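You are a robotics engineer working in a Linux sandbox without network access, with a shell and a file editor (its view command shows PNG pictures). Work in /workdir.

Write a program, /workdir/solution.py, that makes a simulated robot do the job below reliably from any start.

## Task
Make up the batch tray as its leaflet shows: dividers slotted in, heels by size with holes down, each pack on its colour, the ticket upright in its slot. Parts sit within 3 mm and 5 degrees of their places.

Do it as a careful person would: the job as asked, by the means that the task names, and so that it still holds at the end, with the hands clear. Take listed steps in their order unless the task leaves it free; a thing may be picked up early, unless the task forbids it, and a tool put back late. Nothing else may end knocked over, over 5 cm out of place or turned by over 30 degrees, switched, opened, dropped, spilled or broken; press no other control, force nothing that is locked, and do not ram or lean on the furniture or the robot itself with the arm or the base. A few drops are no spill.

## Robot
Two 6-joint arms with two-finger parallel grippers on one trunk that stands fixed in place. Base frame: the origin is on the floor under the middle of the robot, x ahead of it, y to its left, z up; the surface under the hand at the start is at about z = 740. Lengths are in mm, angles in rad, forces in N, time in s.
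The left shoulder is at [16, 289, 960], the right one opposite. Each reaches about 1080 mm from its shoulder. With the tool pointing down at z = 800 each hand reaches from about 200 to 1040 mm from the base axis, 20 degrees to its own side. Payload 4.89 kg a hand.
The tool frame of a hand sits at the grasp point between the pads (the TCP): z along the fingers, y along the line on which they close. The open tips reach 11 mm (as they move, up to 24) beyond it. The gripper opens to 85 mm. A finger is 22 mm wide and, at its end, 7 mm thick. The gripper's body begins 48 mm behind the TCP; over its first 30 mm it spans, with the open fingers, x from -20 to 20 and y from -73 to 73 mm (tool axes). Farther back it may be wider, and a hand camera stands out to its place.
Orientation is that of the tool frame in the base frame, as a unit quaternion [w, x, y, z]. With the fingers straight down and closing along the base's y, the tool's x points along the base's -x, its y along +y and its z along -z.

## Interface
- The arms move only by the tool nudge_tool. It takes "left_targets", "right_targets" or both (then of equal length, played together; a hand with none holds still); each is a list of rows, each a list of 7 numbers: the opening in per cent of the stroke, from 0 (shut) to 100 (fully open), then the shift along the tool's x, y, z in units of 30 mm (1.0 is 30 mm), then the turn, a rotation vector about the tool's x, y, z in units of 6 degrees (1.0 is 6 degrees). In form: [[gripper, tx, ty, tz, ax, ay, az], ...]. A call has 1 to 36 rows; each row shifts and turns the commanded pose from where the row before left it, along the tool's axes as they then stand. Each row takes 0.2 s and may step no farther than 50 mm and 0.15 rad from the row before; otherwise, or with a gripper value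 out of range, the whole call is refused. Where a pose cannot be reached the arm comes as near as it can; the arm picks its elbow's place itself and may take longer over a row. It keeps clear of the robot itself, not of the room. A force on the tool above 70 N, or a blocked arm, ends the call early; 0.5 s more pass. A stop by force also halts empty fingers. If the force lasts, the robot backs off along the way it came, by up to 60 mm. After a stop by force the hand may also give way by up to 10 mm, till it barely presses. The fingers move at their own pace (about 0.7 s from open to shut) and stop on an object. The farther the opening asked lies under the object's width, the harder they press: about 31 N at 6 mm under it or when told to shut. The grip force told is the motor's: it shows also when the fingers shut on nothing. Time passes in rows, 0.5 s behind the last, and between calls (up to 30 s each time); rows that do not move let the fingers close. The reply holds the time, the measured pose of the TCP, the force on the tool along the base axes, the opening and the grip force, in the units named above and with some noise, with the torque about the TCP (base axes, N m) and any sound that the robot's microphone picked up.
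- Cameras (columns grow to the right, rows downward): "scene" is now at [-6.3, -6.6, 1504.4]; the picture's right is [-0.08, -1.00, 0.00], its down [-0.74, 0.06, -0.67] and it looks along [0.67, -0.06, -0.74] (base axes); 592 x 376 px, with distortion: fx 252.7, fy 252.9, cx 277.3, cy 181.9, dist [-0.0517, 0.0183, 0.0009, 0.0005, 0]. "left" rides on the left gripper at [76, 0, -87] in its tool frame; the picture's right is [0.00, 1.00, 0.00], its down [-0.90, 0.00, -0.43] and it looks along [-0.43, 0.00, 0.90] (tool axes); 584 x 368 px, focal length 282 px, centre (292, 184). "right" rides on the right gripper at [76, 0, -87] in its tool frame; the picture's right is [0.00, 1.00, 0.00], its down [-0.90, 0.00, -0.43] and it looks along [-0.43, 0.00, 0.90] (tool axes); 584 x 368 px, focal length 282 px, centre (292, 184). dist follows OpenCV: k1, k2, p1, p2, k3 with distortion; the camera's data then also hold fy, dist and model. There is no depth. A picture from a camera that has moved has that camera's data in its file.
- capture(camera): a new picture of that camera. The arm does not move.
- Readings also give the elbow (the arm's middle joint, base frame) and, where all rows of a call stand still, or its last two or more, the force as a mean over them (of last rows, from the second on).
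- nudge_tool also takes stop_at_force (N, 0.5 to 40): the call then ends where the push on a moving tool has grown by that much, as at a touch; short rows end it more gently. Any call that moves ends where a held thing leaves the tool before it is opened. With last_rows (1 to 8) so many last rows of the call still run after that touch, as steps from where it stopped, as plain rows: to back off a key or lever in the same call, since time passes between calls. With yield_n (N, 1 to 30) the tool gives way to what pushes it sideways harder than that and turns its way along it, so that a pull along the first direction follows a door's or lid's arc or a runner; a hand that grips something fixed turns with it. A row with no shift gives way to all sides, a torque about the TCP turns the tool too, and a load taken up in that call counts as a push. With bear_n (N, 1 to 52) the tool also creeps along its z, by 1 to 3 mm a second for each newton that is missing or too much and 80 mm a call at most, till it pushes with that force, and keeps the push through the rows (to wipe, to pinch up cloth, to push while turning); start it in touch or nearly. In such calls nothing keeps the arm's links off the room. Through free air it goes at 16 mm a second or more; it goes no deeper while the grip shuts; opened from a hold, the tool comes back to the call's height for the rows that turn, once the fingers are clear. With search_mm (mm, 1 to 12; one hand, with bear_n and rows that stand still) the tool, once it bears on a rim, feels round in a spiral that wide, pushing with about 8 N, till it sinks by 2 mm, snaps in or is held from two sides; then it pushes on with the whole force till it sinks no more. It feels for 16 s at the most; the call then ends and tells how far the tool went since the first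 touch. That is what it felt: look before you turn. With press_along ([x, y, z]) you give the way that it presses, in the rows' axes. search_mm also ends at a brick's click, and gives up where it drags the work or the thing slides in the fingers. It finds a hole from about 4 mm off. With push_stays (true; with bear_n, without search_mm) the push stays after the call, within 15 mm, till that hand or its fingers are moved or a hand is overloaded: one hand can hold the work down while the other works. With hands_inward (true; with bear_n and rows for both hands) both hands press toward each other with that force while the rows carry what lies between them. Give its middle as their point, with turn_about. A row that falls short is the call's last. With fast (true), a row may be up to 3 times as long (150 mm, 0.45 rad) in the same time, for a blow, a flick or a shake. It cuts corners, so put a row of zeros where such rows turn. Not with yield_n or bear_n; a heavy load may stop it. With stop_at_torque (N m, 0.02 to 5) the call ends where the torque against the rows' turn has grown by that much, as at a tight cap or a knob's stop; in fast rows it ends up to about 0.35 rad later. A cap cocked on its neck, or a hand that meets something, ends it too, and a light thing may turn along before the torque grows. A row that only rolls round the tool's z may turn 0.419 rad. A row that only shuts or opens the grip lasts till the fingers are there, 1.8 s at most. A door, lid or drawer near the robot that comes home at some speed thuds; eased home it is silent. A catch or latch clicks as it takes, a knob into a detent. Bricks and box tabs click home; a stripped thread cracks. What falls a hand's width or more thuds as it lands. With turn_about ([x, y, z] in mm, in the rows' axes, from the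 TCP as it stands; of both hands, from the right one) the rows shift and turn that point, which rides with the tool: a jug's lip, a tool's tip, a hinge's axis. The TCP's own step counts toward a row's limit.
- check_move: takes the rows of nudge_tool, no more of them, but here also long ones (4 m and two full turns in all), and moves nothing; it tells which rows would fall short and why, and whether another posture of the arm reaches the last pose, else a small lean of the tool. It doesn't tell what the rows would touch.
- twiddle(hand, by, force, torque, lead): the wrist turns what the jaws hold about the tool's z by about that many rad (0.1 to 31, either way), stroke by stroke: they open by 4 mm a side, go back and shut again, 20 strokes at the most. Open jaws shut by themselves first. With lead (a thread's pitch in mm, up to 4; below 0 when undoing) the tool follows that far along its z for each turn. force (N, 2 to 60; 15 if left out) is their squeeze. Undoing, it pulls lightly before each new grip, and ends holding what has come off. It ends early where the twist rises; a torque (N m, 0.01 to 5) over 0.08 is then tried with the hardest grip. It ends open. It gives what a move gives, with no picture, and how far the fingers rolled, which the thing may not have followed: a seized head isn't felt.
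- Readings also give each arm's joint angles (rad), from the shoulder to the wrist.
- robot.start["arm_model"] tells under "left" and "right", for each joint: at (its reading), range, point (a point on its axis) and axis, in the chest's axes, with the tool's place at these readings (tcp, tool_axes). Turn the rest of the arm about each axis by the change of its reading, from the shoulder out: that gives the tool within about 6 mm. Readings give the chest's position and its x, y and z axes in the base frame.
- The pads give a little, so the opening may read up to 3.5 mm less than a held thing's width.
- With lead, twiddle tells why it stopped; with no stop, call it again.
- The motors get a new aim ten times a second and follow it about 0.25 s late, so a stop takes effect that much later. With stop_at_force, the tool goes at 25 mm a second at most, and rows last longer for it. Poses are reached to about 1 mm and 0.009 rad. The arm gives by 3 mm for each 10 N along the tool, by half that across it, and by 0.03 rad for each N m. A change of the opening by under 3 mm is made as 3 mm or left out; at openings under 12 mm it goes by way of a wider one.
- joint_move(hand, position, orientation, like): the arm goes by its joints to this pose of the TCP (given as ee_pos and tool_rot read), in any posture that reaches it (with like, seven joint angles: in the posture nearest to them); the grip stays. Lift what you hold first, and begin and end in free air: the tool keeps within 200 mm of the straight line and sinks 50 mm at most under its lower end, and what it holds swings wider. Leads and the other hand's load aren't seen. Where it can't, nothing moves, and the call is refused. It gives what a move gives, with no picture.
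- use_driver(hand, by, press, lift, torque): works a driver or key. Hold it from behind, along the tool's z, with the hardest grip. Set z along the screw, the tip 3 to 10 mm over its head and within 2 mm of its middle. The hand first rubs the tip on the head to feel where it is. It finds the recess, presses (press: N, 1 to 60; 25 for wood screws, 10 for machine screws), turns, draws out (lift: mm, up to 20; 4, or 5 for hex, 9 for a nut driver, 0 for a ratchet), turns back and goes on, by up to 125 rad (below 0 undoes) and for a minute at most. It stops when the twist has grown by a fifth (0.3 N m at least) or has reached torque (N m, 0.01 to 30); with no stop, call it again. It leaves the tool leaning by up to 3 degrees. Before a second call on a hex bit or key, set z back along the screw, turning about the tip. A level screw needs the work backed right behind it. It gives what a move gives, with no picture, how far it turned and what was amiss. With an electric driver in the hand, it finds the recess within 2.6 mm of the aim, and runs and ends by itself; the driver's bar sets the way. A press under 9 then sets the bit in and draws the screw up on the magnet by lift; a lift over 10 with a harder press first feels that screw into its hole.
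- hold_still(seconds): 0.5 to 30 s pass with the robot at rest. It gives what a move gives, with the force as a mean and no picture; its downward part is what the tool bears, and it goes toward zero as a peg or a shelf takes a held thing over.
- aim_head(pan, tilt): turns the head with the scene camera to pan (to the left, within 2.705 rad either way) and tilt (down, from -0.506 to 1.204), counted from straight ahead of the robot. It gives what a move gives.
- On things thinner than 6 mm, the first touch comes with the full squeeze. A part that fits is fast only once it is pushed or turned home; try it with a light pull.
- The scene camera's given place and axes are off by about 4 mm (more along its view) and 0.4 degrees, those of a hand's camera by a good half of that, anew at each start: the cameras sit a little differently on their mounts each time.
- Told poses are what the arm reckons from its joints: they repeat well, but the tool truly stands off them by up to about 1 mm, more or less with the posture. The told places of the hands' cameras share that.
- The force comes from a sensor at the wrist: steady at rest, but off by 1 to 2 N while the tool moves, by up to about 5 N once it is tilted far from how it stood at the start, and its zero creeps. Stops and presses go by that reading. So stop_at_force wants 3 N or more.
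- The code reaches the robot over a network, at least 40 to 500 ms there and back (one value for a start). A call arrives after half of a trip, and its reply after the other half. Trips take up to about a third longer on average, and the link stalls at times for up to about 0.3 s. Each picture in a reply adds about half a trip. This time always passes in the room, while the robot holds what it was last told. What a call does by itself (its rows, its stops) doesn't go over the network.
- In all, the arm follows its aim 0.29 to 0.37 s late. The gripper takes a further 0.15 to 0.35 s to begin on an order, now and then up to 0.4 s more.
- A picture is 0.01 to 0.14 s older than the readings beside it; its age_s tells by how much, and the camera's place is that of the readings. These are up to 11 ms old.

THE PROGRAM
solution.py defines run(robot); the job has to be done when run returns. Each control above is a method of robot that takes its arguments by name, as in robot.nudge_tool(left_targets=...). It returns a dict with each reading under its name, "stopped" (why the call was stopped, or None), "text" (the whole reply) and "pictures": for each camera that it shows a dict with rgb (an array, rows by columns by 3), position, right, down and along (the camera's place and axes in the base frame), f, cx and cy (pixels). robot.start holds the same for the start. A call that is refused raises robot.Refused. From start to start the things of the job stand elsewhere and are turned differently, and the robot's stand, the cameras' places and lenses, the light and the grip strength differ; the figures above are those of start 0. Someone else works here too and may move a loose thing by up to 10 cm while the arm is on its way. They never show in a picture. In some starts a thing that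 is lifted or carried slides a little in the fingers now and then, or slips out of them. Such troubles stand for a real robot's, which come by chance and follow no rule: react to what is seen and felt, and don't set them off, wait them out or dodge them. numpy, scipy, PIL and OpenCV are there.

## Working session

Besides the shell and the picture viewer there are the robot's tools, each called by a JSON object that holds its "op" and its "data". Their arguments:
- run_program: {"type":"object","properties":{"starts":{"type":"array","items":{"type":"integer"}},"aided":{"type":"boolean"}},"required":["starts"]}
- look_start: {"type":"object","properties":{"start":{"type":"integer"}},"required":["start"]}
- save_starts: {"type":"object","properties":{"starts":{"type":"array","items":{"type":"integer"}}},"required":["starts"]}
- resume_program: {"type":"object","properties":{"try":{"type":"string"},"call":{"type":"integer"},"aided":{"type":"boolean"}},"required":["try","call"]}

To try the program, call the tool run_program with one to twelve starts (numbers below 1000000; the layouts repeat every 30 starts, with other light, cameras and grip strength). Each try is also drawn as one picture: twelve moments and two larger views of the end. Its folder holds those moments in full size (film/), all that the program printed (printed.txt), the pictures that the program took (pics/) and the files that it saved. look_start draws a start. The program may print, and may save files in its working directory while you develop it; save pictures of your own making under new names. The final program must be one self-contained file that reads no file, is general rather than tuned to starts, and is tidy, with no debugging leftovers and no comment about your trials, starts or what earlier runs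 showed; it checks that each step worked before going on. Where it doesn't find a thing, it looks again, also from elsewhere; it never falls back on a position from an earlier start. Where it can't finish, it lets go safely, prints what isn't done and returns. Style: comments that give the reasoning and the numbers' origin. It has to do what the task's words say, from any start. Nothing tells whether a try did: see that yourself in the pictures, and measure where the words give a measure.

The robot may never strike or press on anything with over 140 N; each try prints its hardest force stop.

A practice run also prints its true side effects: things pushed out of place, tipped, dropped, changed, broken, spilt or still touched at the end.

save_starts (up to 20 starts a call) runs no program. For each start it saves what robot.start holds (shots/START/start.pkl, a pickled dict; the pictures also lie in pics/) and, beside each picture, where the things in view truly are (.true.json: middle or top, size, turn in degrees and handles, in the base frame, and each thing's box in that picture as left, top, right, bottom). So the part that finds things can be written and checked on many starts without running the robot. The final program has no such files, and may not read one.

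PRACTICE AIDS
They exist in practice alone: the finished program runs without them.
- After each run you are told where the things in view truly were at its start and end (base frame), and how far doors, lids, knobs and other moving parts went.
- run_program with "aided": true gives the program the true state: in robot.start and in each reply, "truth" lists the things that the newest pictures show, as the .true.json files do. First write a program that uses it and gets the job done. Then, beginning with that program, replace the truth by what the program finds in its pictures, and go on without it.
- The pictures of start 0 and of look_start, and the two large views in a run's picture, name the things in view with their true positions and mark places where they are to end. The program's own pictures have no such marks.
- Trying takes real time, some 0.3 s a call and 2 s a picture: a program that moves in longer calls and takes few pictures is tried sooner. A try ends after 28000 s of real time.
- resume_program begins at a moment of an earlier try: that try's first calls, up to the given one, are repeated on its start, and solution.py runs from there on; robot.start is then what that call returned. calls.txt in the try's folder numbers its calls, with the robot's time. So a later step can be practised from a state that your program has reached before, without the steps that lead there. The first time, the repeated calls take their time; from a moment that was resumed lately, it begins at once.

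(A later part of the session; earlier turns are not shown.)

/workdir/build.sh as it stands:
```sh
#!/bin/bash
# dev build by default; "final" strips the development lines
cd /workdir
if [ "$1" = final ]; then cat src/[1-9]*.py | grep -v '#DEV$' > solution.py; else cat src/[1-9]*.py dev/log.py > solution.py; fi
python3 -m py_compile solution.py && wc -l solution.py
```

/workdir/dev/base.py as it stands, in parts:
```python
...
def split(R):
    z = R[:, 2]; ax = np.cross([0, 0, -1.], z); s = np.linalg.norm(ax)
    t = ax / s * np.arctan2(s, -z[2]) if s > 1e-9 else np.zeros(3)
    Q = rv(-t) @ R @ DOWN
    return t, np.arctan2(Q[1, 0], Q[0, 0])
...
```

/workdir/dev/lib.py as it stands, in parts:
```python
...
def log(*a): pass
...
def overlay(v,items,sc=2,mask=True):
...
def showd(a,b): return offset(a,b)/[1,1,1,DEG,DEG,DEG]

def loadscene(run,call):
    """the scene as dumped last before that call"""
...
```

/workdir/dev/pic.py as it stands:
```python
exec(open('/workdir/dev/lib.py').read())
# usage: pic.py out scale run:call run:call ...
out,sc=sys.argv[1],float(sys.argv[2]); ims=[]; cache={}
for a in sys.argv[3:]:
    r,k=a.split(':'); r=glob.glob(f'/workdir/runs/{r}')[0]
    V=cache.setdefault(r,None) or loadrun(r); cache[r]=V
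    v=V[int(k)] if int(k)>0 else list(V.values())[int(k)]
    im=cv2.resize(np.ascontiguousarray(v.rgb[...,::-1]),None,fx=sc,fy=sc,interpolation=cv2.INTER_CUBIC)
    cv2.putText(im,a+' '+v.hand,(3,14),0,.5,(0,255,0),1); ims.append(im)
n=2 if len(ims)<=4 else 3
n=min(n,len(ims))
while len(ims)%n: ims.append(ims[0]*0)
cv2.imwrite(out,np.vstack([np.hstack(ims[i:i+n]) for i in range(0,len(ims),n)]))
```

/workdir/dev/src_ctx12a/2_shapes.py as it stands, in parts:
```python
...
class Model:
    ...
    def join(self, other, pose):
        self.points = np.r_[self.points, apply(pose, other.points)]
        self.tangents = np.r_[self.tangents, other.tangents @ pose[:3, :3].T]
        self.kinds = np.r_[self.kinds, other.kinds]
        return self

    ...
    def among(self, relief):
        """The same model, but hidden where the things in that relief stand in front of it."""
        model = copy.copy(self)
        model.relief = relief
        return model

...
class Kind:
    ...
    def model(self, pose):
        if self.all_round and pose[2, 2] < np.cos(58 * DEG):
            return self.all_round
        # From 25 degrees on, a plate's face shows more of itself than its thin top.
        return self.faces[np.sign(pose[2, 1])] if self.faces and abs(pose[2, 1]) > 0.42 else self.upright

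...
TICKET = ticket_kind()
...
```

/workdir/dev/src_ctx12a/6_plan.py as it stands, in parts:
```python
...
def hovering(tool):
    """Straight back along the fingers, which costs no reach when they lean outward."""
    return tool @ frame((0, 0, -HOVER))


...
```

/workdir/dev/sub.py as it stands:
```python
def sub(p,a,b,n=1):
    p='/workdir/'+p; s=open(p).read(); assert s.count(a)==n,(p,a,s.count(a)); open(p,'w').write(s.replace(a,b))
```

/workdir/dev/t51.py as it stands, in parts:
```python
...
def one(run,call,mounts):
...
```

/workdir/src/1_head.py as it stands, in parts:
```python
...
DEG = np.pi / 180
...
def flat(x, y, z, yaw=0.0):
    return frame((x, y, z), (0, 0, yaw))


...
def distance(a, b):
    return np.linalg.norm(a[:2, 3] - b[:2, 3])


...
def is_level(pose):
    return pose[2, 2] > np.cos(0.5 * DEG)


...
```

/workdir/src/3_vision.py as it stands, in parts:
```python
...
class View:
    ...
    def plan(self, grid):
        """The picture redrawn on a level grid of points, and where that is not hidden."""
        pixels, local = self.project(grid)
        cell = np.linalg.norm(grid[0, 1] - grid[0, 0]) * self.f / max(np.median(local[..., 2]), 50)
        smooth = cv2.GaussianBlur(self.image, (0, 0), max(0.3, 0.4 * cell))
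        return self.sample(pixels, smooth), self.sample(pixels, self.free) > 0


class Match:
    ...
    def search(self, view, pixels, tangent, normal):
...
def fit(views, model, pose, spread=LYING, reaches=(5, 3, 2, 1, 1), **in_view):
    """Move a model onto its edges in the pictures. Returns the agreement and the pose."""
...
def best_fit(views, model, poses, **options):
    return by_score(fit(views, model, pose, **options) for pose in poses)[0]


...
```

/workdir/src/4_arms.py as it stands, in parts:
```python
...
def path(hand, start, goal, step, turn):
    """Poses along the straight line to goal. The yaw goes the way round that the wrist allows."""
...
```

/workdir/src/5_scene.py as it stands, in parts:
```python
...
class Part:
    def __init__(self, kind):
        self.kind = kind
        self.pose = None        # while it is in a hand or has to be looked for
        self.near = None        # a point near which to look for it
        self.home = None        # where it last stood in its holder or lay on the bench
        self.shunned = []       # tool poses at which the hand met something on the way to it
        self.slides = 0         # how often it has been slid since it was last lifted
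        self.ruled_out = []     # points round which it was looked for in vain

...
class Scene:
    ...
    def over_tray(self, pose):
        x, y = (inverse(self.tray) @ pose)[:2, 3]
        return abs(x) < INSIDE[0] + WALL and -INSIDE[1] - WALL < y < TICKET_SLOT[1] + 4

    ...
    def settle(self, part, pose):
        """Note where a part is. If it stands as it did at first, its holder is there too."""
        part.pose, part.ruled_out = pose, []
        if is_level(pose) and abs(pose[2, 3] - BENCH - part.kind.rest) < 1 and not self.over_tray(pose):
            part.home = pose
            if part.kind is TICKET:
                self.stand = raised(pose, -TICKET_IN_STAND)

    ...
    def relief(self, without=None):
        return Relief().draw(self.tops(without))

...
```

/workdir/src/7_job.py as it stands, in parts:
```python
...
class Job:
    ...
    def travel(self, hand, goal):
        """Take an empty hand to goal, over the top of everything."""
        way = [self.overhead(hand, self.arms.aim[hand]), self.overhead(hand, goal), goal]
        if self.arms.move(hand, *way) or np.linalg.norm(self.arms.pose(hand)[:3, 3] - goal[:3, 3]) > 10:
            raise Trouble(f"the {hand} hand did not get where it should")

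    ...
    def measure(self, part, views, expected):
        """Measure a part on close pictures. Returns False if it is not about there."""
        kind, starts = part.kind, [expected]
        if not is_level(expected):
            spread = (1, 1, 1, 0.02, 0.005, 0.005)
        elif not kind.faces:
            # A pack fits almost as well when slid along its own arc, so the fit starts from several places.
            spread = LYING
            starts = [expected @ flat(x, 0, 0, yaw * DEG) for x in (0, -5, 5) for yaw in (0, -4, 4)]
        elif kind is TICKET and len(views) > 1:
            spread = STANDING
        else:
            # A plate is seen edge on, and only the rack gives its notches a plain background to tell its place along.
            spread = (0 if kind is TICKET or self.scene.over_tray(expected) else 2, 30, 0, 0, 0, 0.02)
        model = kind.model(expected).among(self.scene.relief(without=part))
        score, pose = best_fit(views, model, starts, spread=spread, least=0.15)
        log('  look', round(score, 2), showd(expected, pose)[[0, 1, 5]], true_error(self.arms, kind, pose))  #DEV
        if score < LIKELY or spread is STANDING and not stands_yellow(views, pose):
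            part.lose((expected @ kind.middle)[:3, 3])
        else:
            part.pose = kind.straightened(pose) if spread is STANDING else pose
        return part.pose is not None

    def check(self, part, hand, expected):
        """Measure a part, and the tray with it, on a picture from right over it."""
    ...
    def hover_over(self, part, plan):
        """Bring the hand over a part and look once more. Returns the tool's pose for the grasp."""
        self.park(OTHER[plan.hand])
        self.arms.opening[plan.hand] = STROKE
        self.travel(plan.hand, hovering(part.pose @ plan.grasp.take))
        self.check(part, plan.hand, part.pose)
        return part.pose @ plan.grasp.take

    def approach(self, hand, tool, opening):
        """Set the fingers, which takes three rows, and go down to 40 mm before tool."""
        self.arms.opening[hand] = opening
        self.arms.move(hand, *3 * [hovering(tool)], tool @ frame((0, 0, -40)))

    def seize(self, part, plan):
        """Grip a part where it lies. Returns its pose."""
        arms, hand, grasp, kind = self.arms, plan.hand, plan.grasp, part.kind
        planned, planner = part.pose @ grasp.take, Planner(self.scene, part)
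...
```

{"op": "run_program", "data": {"starts": [1029,11,203,2092]}}

```text
start 1029: the program ran to its end; ended at 769 s after 332 calls; force stops 0; side effects: none; picture: runs/056_start1029/film.png
truly, at the start (base frame, mm): wooden batch tray middle [757.0, 40.0, 754.0], turned -90.0 degrees; small bare heel middle [664.0, -380.0, 748.0], turned -4.0 degrees; small bare heel middle [905.0, 465.0, 748.0], turned -172.0 degrees; banded pack of grey covers middle [582.0, 93.0, 751.0], turned -88.0 degrees; medium bare heel middle [663.0, 529.0, 749.0], turned 180.0 degrees; medium bare heel middle [856.0, -337.0, 749.0], turned 87.0 degrees; banded pack of white covers middle [988.0, -287.0, 751.0], turned -166.0 degrees; large bare heel middle [783.0, -339.0, 751.0], turned 101.0 degrees; large bare heel middle [670.0, 353.0, 751.0], turned -6.0 degrees; banded pack of red covers middle [786.0, -214.0, 751.0], turned 7.0 degrees; long divider middle [880.0, 353.0, 757.0], turned -6.0 degrees; short divider middle [874.0, 293.0, 757.0], turned -6.0 degrees; long divider middle [877.0, 323.0, 757.0], turned -6.0 degrees; short divider middle [871.0, 264.0, 757.0], turned -6.0 degrees; yellow batch ticket middle [954.0, 37.0, 775.0], turned -92.0 degrees; divider rack middle [876.0, 308.0, 747.0], turned -96.0 degrees
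truly, at the end (base frame, mm): wooden batch tray middle [756.0, 44.0, 754.0], turned -90.0 degrees; small bare heel middle [671.0, 80.0, 754.0], turned -90.0 degrees; small bare heel middle [671.0, 163.0, 754.0], turned -90.0 degrees; banded pack of grey covers middle [670.0, -40.0, 757.0], turned -90.0 degrees; medium bare heel middle [748.0, 162.0, 756.0], turned -90.0 degrees; medium bare heel middle [749.0, 81.0, 756.0], turned -89.0 degrees; banded pack of white covers middle [750.0, -38.0, 757.0], turned -89.0 degrees; large bare heel middle [826.0, 81.0, 757.0], turned -90.0 degrees; large bare heel middle [826.0, 162.0, 757.0], turned -90.0 degrees; banded pack of red covers middle [827.0, -38.0, 757.0], turned -90.0 degrees; long divider middle [788.0, 43.0, 757.0], turned -90.0 degrees; short divider middle [748.0, 121.0, 757.0], turned 0.0 degrees; long divider middle [710.0, 43.0, 757.0], turned -90.0 degrees; short divider middle [749.0, 39.0, 757.0], turned 0.0 degrees; yellow batch ticket middle [881.0, -37.0, 779.0], turned -90.0 degrees; star nut middle [613.0, -650.0, 749.0], turned -90.0 degrees
Trying again, as the fingers did not get hold of the small heel.
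The tray is made up, and every part was seen in its place.

start 11: the program ran to its end; ended at 693 s after 289 calls; force stops 0; side effects: none; picture: runs/056_start11/film.png
truly, at the start (base frame, mm): wooden batch tray middle [644.0, 65.0, 754.0], turned -90.0 degrees; small bare heel middle [518.0, -321.0, 748.0], turned -115.0 degrees; small bare heel middle [807.0, 414.0, 748.0], turned 22.0 degrees; banded pack of grey covers middle [553.0, -193.0, 751.0], turned 38.0 degrees; medium bare heel middle [573.0, 463.0, 749.0], turned 12.0 degrees; medium bare heel middle [524.0, -418.0, 749.0], turned -53.0 degrees; banded pack of white covers middle [870.0, -255.0, 751.0], turned 103.0 degrees; large bare heel middle [807.0, -398.0, 751.0], turned 40.0 degrees; large bare heel middle [666.0, 448.0, 751.0], turned 40.0 degrees; banded pack of red covers middle [713.0, -210.0, 751.0], turned -77.0 degrees; long divider middle [655.0, 350.0, 757.0], turned 0.0 degrees; short divider middle [655.0, 290.0, 757.0], turned 0.0 degrees; long divider middle [655.0, 320.0, 757.0], turned 0.0 degrees; short divider middle [655.0, 260.0, 757.0], turned 0.0 degrees; yellow batch ticket middle [826.0, 112.0, 775.0], turned -74.0 degrees; divider rack middle [655.0, 305.0, 747.0], turned -90.0 degrees
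truly, at the end (base frame, mm): wooden batch tray middle [642.0, 67.0, 754.0], turned -89.0 degrees; small bare heel middle [556.0, 185.0, 754.0], turned -90.0 degrees; small bare heel middle [556.0, 104.0, 754.0], turned -89.0 degrees; banded pack of grey covers middle [557.0, -16.0, 757.0], turned -89.0 degrees; medium bare heel middle [634.0, 186.0, 756.0], turned -89.0 degrees; medium bare heel middle [635.0, 104.0, 756.0], turned -89.0 degrees; banded pack of white covers middle [636.0, -15.0, 757.0], turned -90.0 degrees; large bare heel middle [713.0, 105.0, 757.0], turned -87.0 degrees; large bare heel middle [712.0, 186.0, 757.0], turned -86.0 degrees; banded pack of red covers middle [714.0, -13.0, 757.0], turned -89.0 degrees; long divider middle [674.0, 67.0, 757.0], turned -89.0 degrees; short divider middle [634.0, 145.0, 757.0], turned 1.0 degrees; long divider middle [596.0, 67.0, 757.0], turned -89.0 degrees; short divider middle [635.0, 63.0, 757.0], turned 1.0 degrees; yellow batch ticket middle [768.0, -14.0, 779.0], turned -89.0 degrees; star nut middle [513.0, -650.0, 749.0], turned -90.0 degrees
Trying again, as the long divider is not where it should be.
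Trying again, as the ticket is not where it should be.
Trying again, as the ticket is not where it should be.
The tray is made up, and every part was seen in its place.

start 203: the program ran to its end; ended at 636 s after 279 calls; force stops 0; side effects: none; picture: runs/056_start203/film.png
truly, at the start (base frame, mm): wooden batch tray middle [608.0, 38.0, 754.0], turned -92.0 degrees; small bare heel middle [518.0, -322.0, 748.0], turned 54.0 degrees; small bare heel middle [741.0, 425.0, 748.0], turned -78.0 degrees; banded pack of grey covers middle [523.0, -210.0, 751.0], turned -19.0 degrees; medium bare heel middle [569.0, 517.0, 749.0], turned -93.0 degrees; medium bare heel middle [692.0, -413.0, 749.0], turned 155.0 degrees; banded pack of white covers middle [762.0, -220.0, 751.0], turned 179.0 degrees; large bare heel middle [806.0, -362.0, 751.0], turned -180.0 degrees; large bare heel middle [645.0, 425.0, 751.0], turned -75.0 degrees; banded pack of red covers middle [643.0, -259.0, 751.0], turned -84.0 degrees; long divider middle [646.0, 353.0, 757.0], turned 5.0 degrees; short divider middle [651.0, 293.0, 757.0], turned 5.0 degrees; long divider middle [648.0, 323.0, 757.0], turned 5.0 degrees; short divider middle [654.0, 263.0, 757.0], turned 5.0 degrees; yellow batch ticket middle [819.0, 78.0, 775.0], turned -94.0 degrees; divider rack middle [650.0, 308.0, 747.0], turned -85.0 degrees
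truly, at the end (base frame, mm): wooden batch tray middle [609.0, 39.0, 754.0], turned -92.0 degrees; small bare heel middle [526.0, 79.0, 754.0], turned -92.0 degrees; small bare heel middle [529.0, 161.0, 754.0], turned -92.0 degrees; banded pack of grey covers middle [521.0, -40.0, 757.0], turned -92.0 degrees; medium bare heel middle [607.0, 157.0, 756.0], turned -91.0 degrees; medium bare heel middle [604.0, 77.0, 756.0], turned -94.0 degrees; banded pack of white covers middle [598.0, -44.0, 757.0], turned -92.0 degrees; large bare heel middle [683.0, 72.0, 757.0], turned -93.0 degrees; large bare heel middle [686.0, 154.0, 757.0], turned -92.0 degrees; banded pack of red covers middle [677.0, -47.0, 757.0], turned -92.0 degrees; long divider middle [641.0, 37.0, 757.0], turned -92.0 degrees; short divider middle [605.0, 117.0, 757.0], turned -2.0 degrees; long divider middle [564.0, 40.0, 757.0], turned -92.0 degrees; short divider middle [602.0, 35.0, 757.0], turned -2.0 degrees; yellow batch ticket middle [732.0, -48.0, 779.0], turned -92.0 degrees; star nut middle [513.0, -650.0, 749.0], turned -90.0 degrees
The tray is made up, and every part was seen in its place.

start 2092: the program ran to its end; ended at 650 s after 301 calls; force stops 0; side effects: none; picture: runs/056_start2092/film.png
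truly, at the start (base frame, mm): wooden batch tray middle [792.0, 47.0, 754.0], turned -88.0 degrees; small bare heel middle [699.0, -421.0, 748.0], turned 103.0 degrees; small bare heel middle [1066.0, 359.0, 748.0], turned 143.0 degrees; banded pack of grey covers middle [687.0, -223.0, 751.0], turned -66.0 degrees; medium bare heel middle [669.0, 476.0, 749.0], turned -168.0 degrees; medium bare heel middle [768.0, -403.0, 749.0], turned 93.0 degrees; banded pack of white covers middle [953.0, -184.0, 751.0], turned -12.0 degrees; large bare heel middle [978.0, -306.0, 751.0], turned -128.0 degrees; large bare heel middle [875.0, 434.0, 751.0], turned 52.0 degrees; banded pack of red covers middle [810.0, -226.0, 751.0], turned -101.0 degrees; long divider middle [799.0, 345.0, 757.0], turned 1.0 degrees; short divider middle [800.0, 285.0, 757.0], turned 1.0 degrees; long divider middle [799.0, 315.0, 757.0], turned 1.0 degrees; short divider middle [801.0, 255.0, 757.0], turned 1.0 degrees; yellow batch ticket middle [995.0, 68.0, 775.0], turned -100.0 degrees; feed plate middle [760.0, -510.0, 761.0], turned 0.0 degrees
truly, at the end (base frame, mm): wooden batch tray middle [791.0, 48.0, 754.0], turned -88.0 degrees; small bare heel middle [705.0, 81.0, 754.0], turned -87.0 degrees; small bare heel middle [701.0, 164.0, 754.0], turned -87.0 degrees; banded pack of grey covers middle [708.0, -37.0, 757.0], turned -87.0 degrees; medium bare heel middle [779.0, 167.0, 756.0], turned -88.0 degrees; medium bare heel middle [783.0, 83.0, 756.0], turned -88.0 degrees; banded pack of white covers middle [787.0, -35.0, 757.0], turned -88.0 degrees; large bare heel middle [861.0, 86.0, 757.0], turned -91.0 degrees; large bare heel middle [858.0, 169.0, 757.0], turned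 -87.0 degrees; banded pack of red covers middle [865.0, -30.0, 757.0], turned -88.0 degrees; long divider middle [823.0, 49.0, 757.0], turned -88.0 degrees; short divider middle [781.0, 125.0, 757.0], turned 2.0 degrees; long divider middle [745.0, 46.0, 757.0], turned -88.0 degrees; short divider middle [784.0, 43.0, 757.0], turned 2.0 degrees; yellow batch ticket middle [920.0, -28.0, 779.0], turned -88.0 degrees; star nut middle [663.0, -650.0, 749.0], turned -90.0 degrees
The tray is made up, and every part was seen in its place.
```

```bash
cd /workdir && cat > /tmp/r56.txt <<'E'
1029 756 44 -90, 671 80 -90, 671 163 -90, 670 -40 -90, 748 162 -90, 749 81 -89, 750 -38 -89, 826 81 -90, 826 162 -90, 827 -38 -90, 788 43 -90, 748 121 0, 710 43 -90, 749 39 0, 881 -37 -90
11 642 67 -89, 556 185 -90, 556 104 -89, 557 -16 -89, 634 186 -89, 635 104 -89, 636 -15 -90, 713 105 -87, 712 186 -86, 714 -13 -89, 674 67 -89, 634 145 1, 596 67 -89, 635 63 1, 768 -14 -89
203 609 39 -92, 526 79 -92, 529 161 -92, 521 -40 -92, 607 157 -91, 604 77 -94, 598 -44 -92, 683 72 -93, 686 154 -92, 677 -47 -92, 641 37 -92, 605 117 -2, 564 40 -92, 602 35 -2, 732 -48 -92
2092 791 48 -88, 705 81 -87, 701 164 -87, 708 -37 -87, 779 167 -88, 783 83 -88, 787 -35 -88, 861 86 -91, 858 169 -87, 865 -30 -88, 823 49 -88, 781 125 2, 745 46 -88, 784 43 2, 920 -28 -88
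E
python3 dev/score.py /tmp/r56.txt | head -4; ls runs | tail -8; grep -h -E 'FINAL|^edge' runs/056*/log.txt; grep -v picture runs/056_start11/log.txt | grep -B4 -A3 TROUBLE | cut -c1-160; grep -B6 -A3 TROUBLE runs/056_start1029/log.txt | cut -c1-160; grep -v picture runs/056_start11/log.txt | head -22 | cut -c1-200
```

```text
1029 | yaw+0.00: worst 2.2 mm (grey) 1.0 deg | yaw+0.30: worst 2.1 mm (grey) 0.7 deg [0.6 0.8 2.1 1.  0.2 0.6 0.9 1.4 0.6 1.2 1.1 0.8 1.  0.5]
11 | yaw+0.00: worst 1.6 mm (l) 3.0 deg | yaw-0.50: worst 1.4 mm (red) 3.5 deg [0.3 1.  0.8 0.1 0.3 0.3 0.5 0.6 1.4 0.3 0.3 0.4 0.1 0.3]
203 | yaw+0.00: worst 2.4 mm (l) 2.0 deg | yaw-0.40: worst 1.8 mm (l) 1.6 deg [0.6 0.5 0.7 1.2 0.9 1.5 1.8 1.4 1.2 0.7 0.4 1.3 0.3 1.6]
2092 | yaw+0.00: worst 2.0 mm (T) 3.0 deg | yaw+0.20: worst 1.8 mm (l) 3.2 deg [0.8 0.6 1.2 0.6 1.8 0.8 1.8 0.9 1.2 0.2 0.7 0.2 0.8 1.5]
049_start1026
049_start1027
049_start1028
049_start1029
056_start1029
056_start11
056_start203
056_start2092
edge 0.9132281484012282 [551.31  -2.   740.     0.     0.    -0.04]
FINAL [] [0.5 0.5 0.4 0.1 1.1 0.4 0.9 0.4 1.  0.3 0.1 1.1 1.2 0.9]
edge 0.6361859283960144 [451.44   2.   740.     0.     0.     0.12]
FINAL [] [1.2 0.2 0.2 0.2 1.2 1.  0.3 0.3 0.6 1.2 0.7 0.5 1.1 1.4]
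edge 0.7942021336363667 [451.8   -2.   740.     0.     0.     0.11]
FINAL [] [0.3 0.4 0.1 0.3 1.  1.2 0.4 1.3 0.1 0.8 0.6 0.7 0.5 1.4]
edge 0.8624161199121698 [600.78  -2.   740.     0.     0.     0.01]
FINAL [] [0.2 0.3 0.2 0.1 0.8 1.4 1.2 1.2 0.7 0.9 1.1 0.5 0.9 1.6]
  level False [0.1, 2.3, -0.3] [-0.1, 0.05, -0.02]
  #36 t=97.1 stopped: stopped in row 11 (left hand): the force on the tool changed by as much as was asked; the commanded pose now lies on the row's line, as fa
  seated -0.5 [-0.5, 0.5, 0.3]
  look 0.54 [-0.    0.51  0.06] 
TROUBLE the long divider is not where it should be
  upright long divider 0.81 [676.84  65.99 746.     0.     0.   -89.39]
  tumbled 0.8 [676.74  65.47 746.42   0.44   0.47 -89.26]
  found 
--
  DONE grey pack [ 0.09 -1.08  0.31]
ticket t=574.2 at [826.54 111.93 747.95   0.     0.   -73.34] off [-124.09   59.87   -4.05    0.      0.     15.92]
  plan Plan left price 21.4 grasp 15.3 to [ 82. 132.  12.   0.]
  look 0.32 [ 0.   -0.26  1.73] 
TROUBLE the ticket is not where it should be
  upright ticket 0.9 [826.6  111.89 748.     0.     0.   -73.81]
  found 
ticket t=599.2 at [826.6  111.89 748.     0.     0.   -73.81] off [-124.05   59.92   -4.      0.      0.     15.44]
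  plan Plan left price 21.4 grasp 15.3 to [ 82. 132.  12.   0.]
  look 0.38 [ 0.   -0.34  1.93] 
TROUBLE the ticket is not where it should be
  upright ticket 0.93 [826.56 111.79 748.     0.     0.   -73.84]
  found 
ticket t=625.3 at [826.56 111.79 748.     0.     0.   -73.84] off [-123.96   59.88   -4.      0.      0.     15.41]
  DONE small heel [-0.16  0.72 -0.36]
small heel t=497.0 at [ 665.12 -380.77  740.      0.      0.     -4.47] off [461.04  -7.85  -6.     0.     0.    85.22]
  plan Plan right price 5.1 grasp 0.0 to [-37. -78.   6.   0.]
  #215 picture right
  look 0.99 [-0.25 -0.25  0.14] 
  failed 0.9624729572002911 32.4 [-0.3, 0.1, 0.9]
TROUBLE the fingers did not get hold of the small heel
  #223 picture right
  #225 picture right
  #227 picture right
tray [636.96  65.09 740.     0.     0.   -89.58] {'left': array([-0.06,  2.69,  5.22,  0.  ,  0.01,  0.  ]), 'right': array([ 1.67, -0.54, -0.68, -0.  , -0.  ,  0.  ])} [0.94 0.97 0.96 0.64 0.61 0.82]
rack 0.586876831181328 [655.92 304.98 746.     0.     0.    -0.02]
  large heel 0.99 [ 807.98 -398.18   40.56]
  medium heel 0.99 [ 525.24 -418.62  -53.28]
  small heel 0.98 [807.54 414.18  22.28]
  large heel 0.95 [667.21 448.53  40.27]
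  medium heel 0.97 [573.53 463.43  11.55]
  small heel 0.89 [ 518.73 -321.53 -114.13]
  red pack 0.9 [ 713.65 -210.57  -76.68]
  white pack 0.8 [ 871.07 -255.6   103.11]
  grey pack 0.87 [ 552.92 -192.95   37.53]
  ticket 0.82 [826.54 111.93 -73.34]
edge 0.6361859283960144 [451.44   2.   740.     0.     0.     0.12]
long divider t=43.3 at [655.94 349.98 746.     0.     0.    -0.02] off [-284.74  -17.97    0.      0.      0.     89.56]
  plan Plan left price 4.3 grasp 0.0 to [ 0. 39.  6. -0.]
  look 0.69 [-0.06  0.13  0.03] 
  grip 4.1 of 4.0 opening 22 [-0.3, 0.5, -0.2]
  carry lifts [0 0 0 0 0 0 0 0 0 0 0 0 0 0 0 0]
  held 
  tray 0.97 [0.51 0.15 0.02]
  fine [ 0. -0. -0.]
  end in 0.9 [-0.3, 0.6, 0.0]
```

```bash
cd /workdir && grep -A9 TROUBLE runs/056_start1029/log.txt | cut -c1-160 | tail -6; grep -A3 '^ticket t=' runs/056_start11/log.txt | grep -E 'picture|look|plan'; c=$(grep -A3 '^ticket t=' runs/056_start11/log.txt | grep -o '#[0-9]*' | tr -d '#' | tr '\n' ' '); set -- $c; python3 dev/pic.py /tmp/a.png 1.4 056_start11:$1 056_start11:$3
```

```text
  upright small heel 0.98 [ 673.4  -297.98  740.      0.      0.     -1.85]
  found 
small heel t=529.3 at [ 673.4  -297.98  740.      0.      0.     -1.85] off [378.3    0.87  -6.     0.     0.    87.84]
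  plan Plan right price 5.1 grasp 0.0 to [-37. -78.   6.   0.]
  #229 picture right
  look 0.99 [ 0.17 -0.24 -0.01] 
  plan Plan left price 21.4 grasp 15.3 to [ 82. 132.  12.   0.]
  #246 picture left
  look 0.32 [ 0.   -0.26  1.73] 
  plan Plan left price 21.4 grasp 15.3 to [ 82. 132.  12.   0.]
  #256 picture left
  look 0.38 [ 0.   -0.34  1.93] 
  plan Plan left price 21.4 grasp 15.3 to [ 82. 132.  12.   0.]
  #266 picture left
  look 0.96 [-0.07 -1.45  0.25] 
```

View /tmp/a.png

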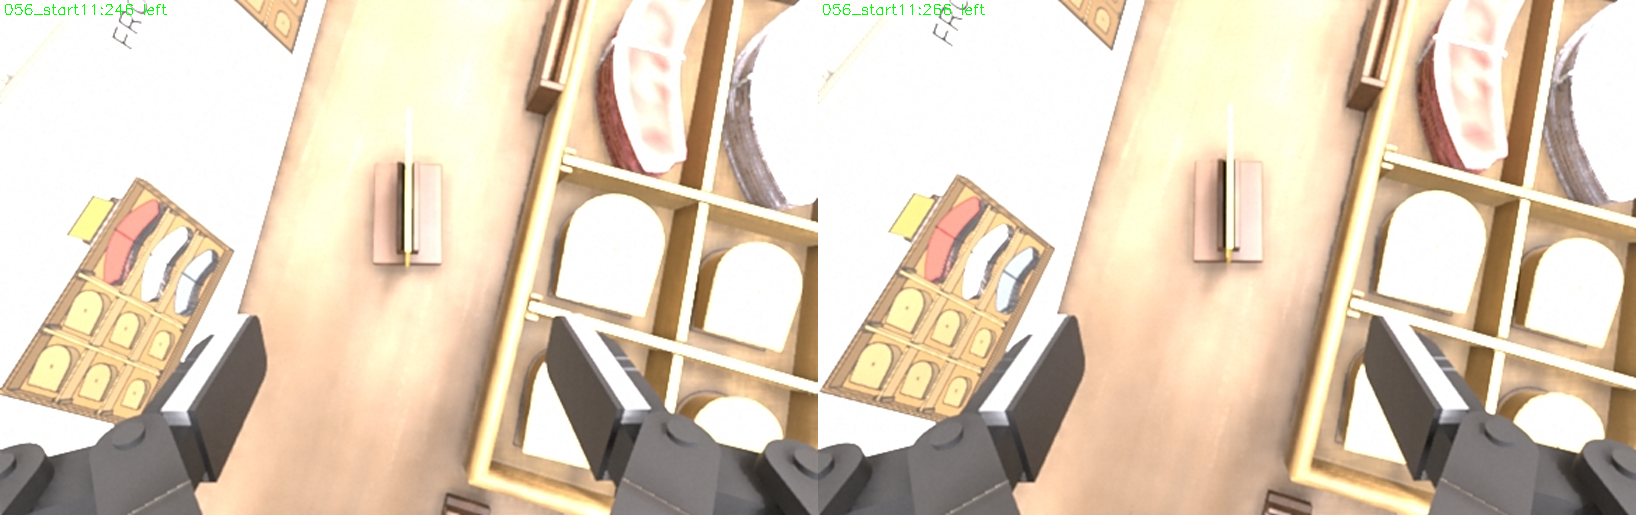

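```bash
cd /workdir && cat > /tmp/e6.py <<'E'
exec(open('dev/sub.py').read())
sub('src/7_job.py','''            spread = (0 if kind is TICKET or self.scene.over_tray(expected) else 2, 30, 0, 0, 0, 0.02)
''','''            spread = (0 if kind is TICKET or self.scene.over_tray(expected) else 2, 30, 0, 0, 0, 0.02)
            starts = [expected @ flat(0, y, 0) for y in (0, -2, 2)]     # or one of its edges may be taken for the other
''')
sub('src/7_job.py','''        self.travel(plan.hand, hovering(part.pose @ plan.grasp.take))
        self.check(part, plan.hand, part.pose)
        return part.pose @ plan.grasp.take
''','''        self.travel(plan.hand, hovering(part.pose @ plan.grasp.take))
        expected, missed, part.missed = part.pose, part.missed, None
        try:
            self.check(part, plan.hand, expected)
        except Trouble:
            if missed is None or distance(missed, expected) > 2:
                part.missed = expected
                raise
            # It was missed from here before, and then seen in this very place from three sides.
            self.scene.settle(part, expected)
        return part.pose @ plan.grasp.take
''')
sub('src/5_scene.py','''        self.shunned = [] ''','''        self.missed = None      # where the hand that came to take it has just failed to see it
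        self.shunned = [] ''')
E
python3 /tmp/e6.py
cat > dev/t55.py <<'E'
__name__='x'
exec(open('/workdir/dev/t51.py').read())
# single-view plate looks: old (one start) against new (three starts)
def true_error(*a): return ''
n=0;D=[]
for lg in sorted(glob.glob('/workdir/runs/04[5-9]*/log.txt')+glob.glob('/workdir/runs/05*/log.txt')):
    run=os.path.dirname(lg); t=open(lg).read()
    for m in re.finditer(r'^(ticket|long divider|short divider) t=.*\n  plan.*to \[([^\]]*)\]\n((?:  .*\n)*)',t,re.M):
        pics=[int(c) for c in re.findall(r'#(\d+) picture \w+\n  look',m[3])]
        if not pics: continue
        s,part,mounts=loadscene(run,pics[0]); k=part.kind
        if part.pose is None or not is_level(part.pose): continue
        g=np.array(m[2].split(),float)
        for c,exp in zip(pics,(part.pose,s.tray@flat(*g[:3],g[3]*DEG))):
            v=one(run,c,mounts); v.spill=1.5*((run.endswith('t11') and v.hand=='left') or (run.endswith('1029') and v.hand=='right'))
            spread=(0 if k is TICKET or s.over_tray(exp) else 2,30,0,0,0,.02); model=k.model(exp).among(s.relief(without=part))
            a=fit([v],model,exp,spread=spread,least=.15); b=best_fit([v],model,[exp@flat(0,y,0) for y in (0,-2,2)],spread=spread,least=.15)
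            n+=1; d=showd(a[1],b[1])[[0,1,5]]
            if np.abs(d).max()>.35: print(v.name,k,'%.2f -> %.2f'%(a[0],b[0]),showd(exp,a[1])[[0,1,5]],showd(exp,b[1])[[0,1,5]],'in tray' if s.over_tray(exp) else '')
print(n)
E
python3 dev/t55.py
```

```text
056_start2092:293 ticket 0.96 -> 0.98 [-0.01 -0.08  0.47] [ 0.   -0.08  0.11] in tray
293
```

```bash
cd /workdir && cat > dev/t56.py <<'E'
__name__='x'
exec(open('/workdir/dev/t51.py').read())
run='/workdir/runs/056_start11'; ims=[]
for c in (246,256,266):
    s,part,mounts=loadscene(run,c); v=one(run,c,mounts); v.spill=1.5; exp=part.pose; k=TICKET
    model=k.upright.among(s.relief(without=part)); spread=(0,30,0,0,0,.02)
    for y in (0,-1,-2,-3,2):
        a=fit([v],model,exp@flat(0,y,0),spread=spread,least=.15); print(c,y,round(a[0],2),showd(exp,a[1])[[0,1,5]])
        if y in (0,-2):
            im=overlay(v,[(model,a[1])],sc=4); ims.append(im[250:800,1040:1300])
cv2.imwrite('/tmp/a.png',np.hstack(ims))
E
python3 dev/t56.py
```

```text
Traceback (most recent call last):
  File "/workdir/dev/t56.py", line 8, in <module>
    a=fit([v],model,exp@flat(0,y,0),spread=spread,least=.15); print(c,y,round(a[0],2),showd(exp,a[1])[[0,1,5]])
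                    ~~~^~~~~~~~~~~~
ValueError: matmul: Input operand 0 does not have enough dimensions (has 0, gufunc core with signature (n?,k),(k,m?)->(n?,m?) requires 1)
```

View /tmp/a.png

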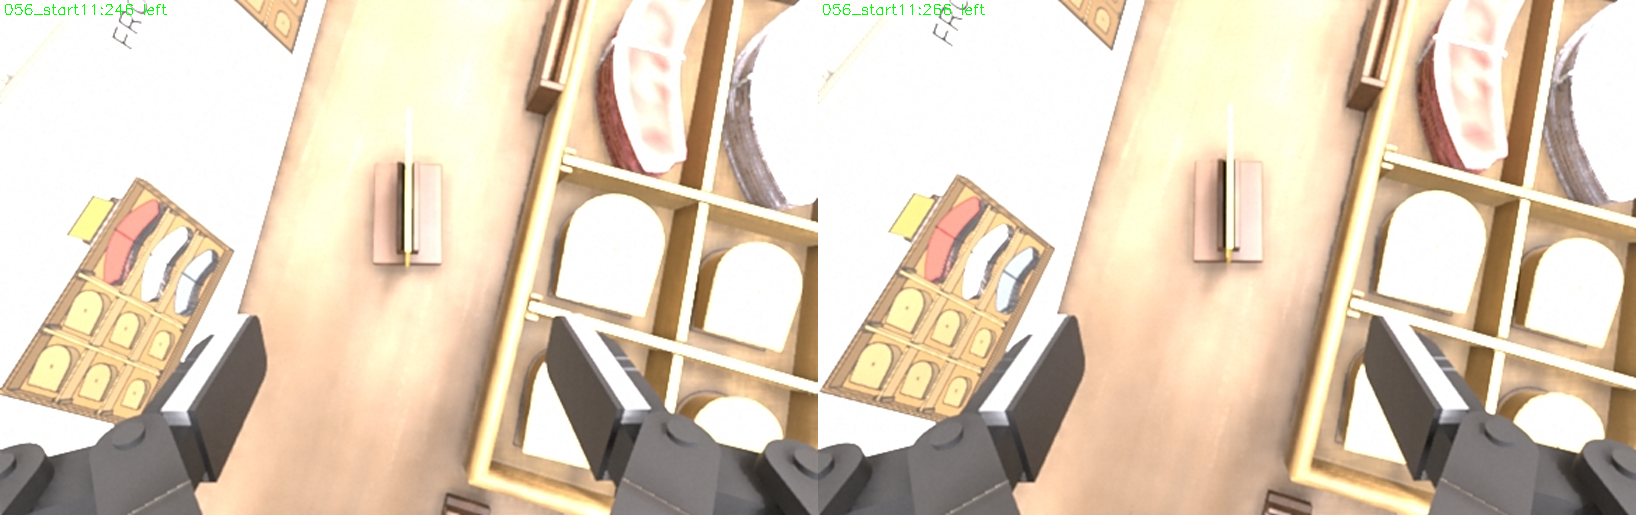

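```bash
cd /workdir && sed -i 's/loadscene(run,c)/loadscene(run,c-1)/' dev/t56.py && python3 dev/t56.py; sed -i 's/loadscene(run,pics\[0\])/loadscene(run,pics[0]-1)/' dev/t55.py; python3 dev/t55.py
```

```text
246 0 0.32 [ 0.   -0.26  1.73]
246 -1 0.92 [-0.01 -1.02 -1.07]
246 -2 0.97 [ 0.   -1.23 -0.69]
246 -3 0.96 [ 0.02 -1.27 -0.76]
246 2 0.34 [ 0.01 -0.47  2.12]
256 0 0.38 [ 0.   -0.34  1.93]
256 -1 0.85 [-0.01 -1.09 -0.73]
256 -2 0.93 [-0.   -1.25 -0.24]
256 -3 0.91 [ 0.01 -1.38 -0.33]
256 2 0.42 [ 0.01 -0.6   2.4 ]
266 0 0.96 [-0.07 -1.45  0.25]
266 -1 0.96 [-0.07 -1.47  0.25]
266 -2 0.96 [-0.07 -1.36  0.04]
266 -3 0.76 [-0.04 -0.91 -1.  ]
266 2 0.46 [ 0.    1.13 -0.16]
056_start11:246 ticket 0.32 -> 0.97 [ 0.   -0.26  1.73] [ 0.   -1.23 -0.69] 
056_start11:256 ticket 0.38 -> 0.93 [ 0.   -0.34  1.93] [-0.   -1.25 -0.24] 
056_start2092:293 ticket 0.96 -> 0.98 [-0.01 -0.08  0.47] [ 0.   -0.08  0.11] in tray
295
```

```bash
cd /workdir && cat > dev/expo3.py <<'E'
import glob,cv2,numpy as np,re,os
R={}
ran={int(f.split('start')[1]) for f in glob.glob('runs/0[3-9]*_start*')}
for f in glob.glob('runs/*/pics/000_[lr]*.png')+glob.glob('shots/*/pics/000_[lr]*.png'):
    st=int(re.search(r'(\d+)/pics',f)[1]); h=f.split('_')[-1][0]
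    if (st,h) in R: continue
    im=cv2.imread(f).astype(np.float32); g=im.mean(2); sm=cv2.GaussianBlur(im,(0,0),.6)
    grain=(1+2*np.median(np.abs(sm[:,2:]-sm[:,:-2])))
    def grad(s):
        b=cv2.GaussianBlur(g,(0,0),s); return np.hypot(cv2.Sobel(b,-1,1,0),cv2.Sobel(b,-1,0,1))
    a,b=grad(.3),grad(2); m=b>np.percentile(b,99)
    sharp=np.median(cv2.dilate(a,None)[m]/b[m])
    fing=np.r_[im[330:,:100].reshape(-1,3),im[330:,-100:].reshape(-1,3)].mean(0); med=np.median(im[:230].reshape(-1,3),0)
    R[st,h]=dict(med=np.median(im),grain=grain,noise=100*grain/np.median(im),sharp=sharp,rb=np.log(fing[2]/fing[0]),g=np.log(fing[1]**2/fing[0]/fing[2]))
for k in next(iter(R.values())):
    L=sorted(R.items(),key=lambda kv:kv[1][k]); f=lambda L:' '.join(f"{s}{h}{'*' if s in ran else ''}={v[k]:.3g}" for (s,h),v in L)
    print(k,len(L),np.percentile([v[k] for _,v in L],[5,50,95]).round(2),'\n  low',f(L[:6]),'\n  high',f(L[-6:]))
E
python3 dev/expo3.py
```

```text
med 426 [ 86.25 108.   136.  ] 
  low 2092l*=75 2117r=76 2103l=78 1r=79 142l*=81 1020r*=81 
  high 2010l=148 1000l*=149 2013l=154 203r*=182 1029r*=218 11l*=228
grain 426 [3.05 3.89 5.25] 
  low 2058r=2.69 1r=2.76 140r*=2.77 2049l=2.82 2118r=2.93 2020l=2.93 
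  high 2012l=5.6 2l=5.61 1003r*=5.66 203l*=5.73 2117l=5.78 2057l=5.83
noise 426 [2.68 3.64 5.1 ] 
  low 11l*=1.3 1029r*=1.89 2069r=2.23 2017l=2.41 2010r=2.42 14r=2.44 
  high 2008r=5.57 2111l=5.58 26l=5.69 2057l=5.95 2086l=6.34 2l=6.76
sharp 426 [2.28 2.97 3.51] 
  low 141l*=2.15 151r*=2.16 2016r=2.18 2008r=2.19 162r*=2.2 28r=2.2 
  high 21r=3.65 2015l=3.66 2000l=3.69 1006r*=3.72 2047l=3.73 1023l*=3.78
rb 426 [-0.1   0.07  0.26] 
  low 1005r*=-0.31 2019l=-0.256 2035l=-0.217 140r*=-0.204 150l*=-0.195 1020l*=-0.178 
  high 2010r=0.391 2026l=0.397 2057r=0.432 2084l=0.49 2095r=0.498 145r*=0.938
g 426 [-0.1  -0.01  0.05] 
  low 145r*=-0.169 2109l=-0.161 2084l=-0.154 143r*=-0.147 2077l=-0.147 2066l=-0.14 
  high 1027l*=0.078 149l*=0.0819 2041r=0.0835 146l*=0.09 1005r*=0.103 20r=0.104
```

```bash
cd /workdir && ./build.sh
```

```text
2392 solution.py
```

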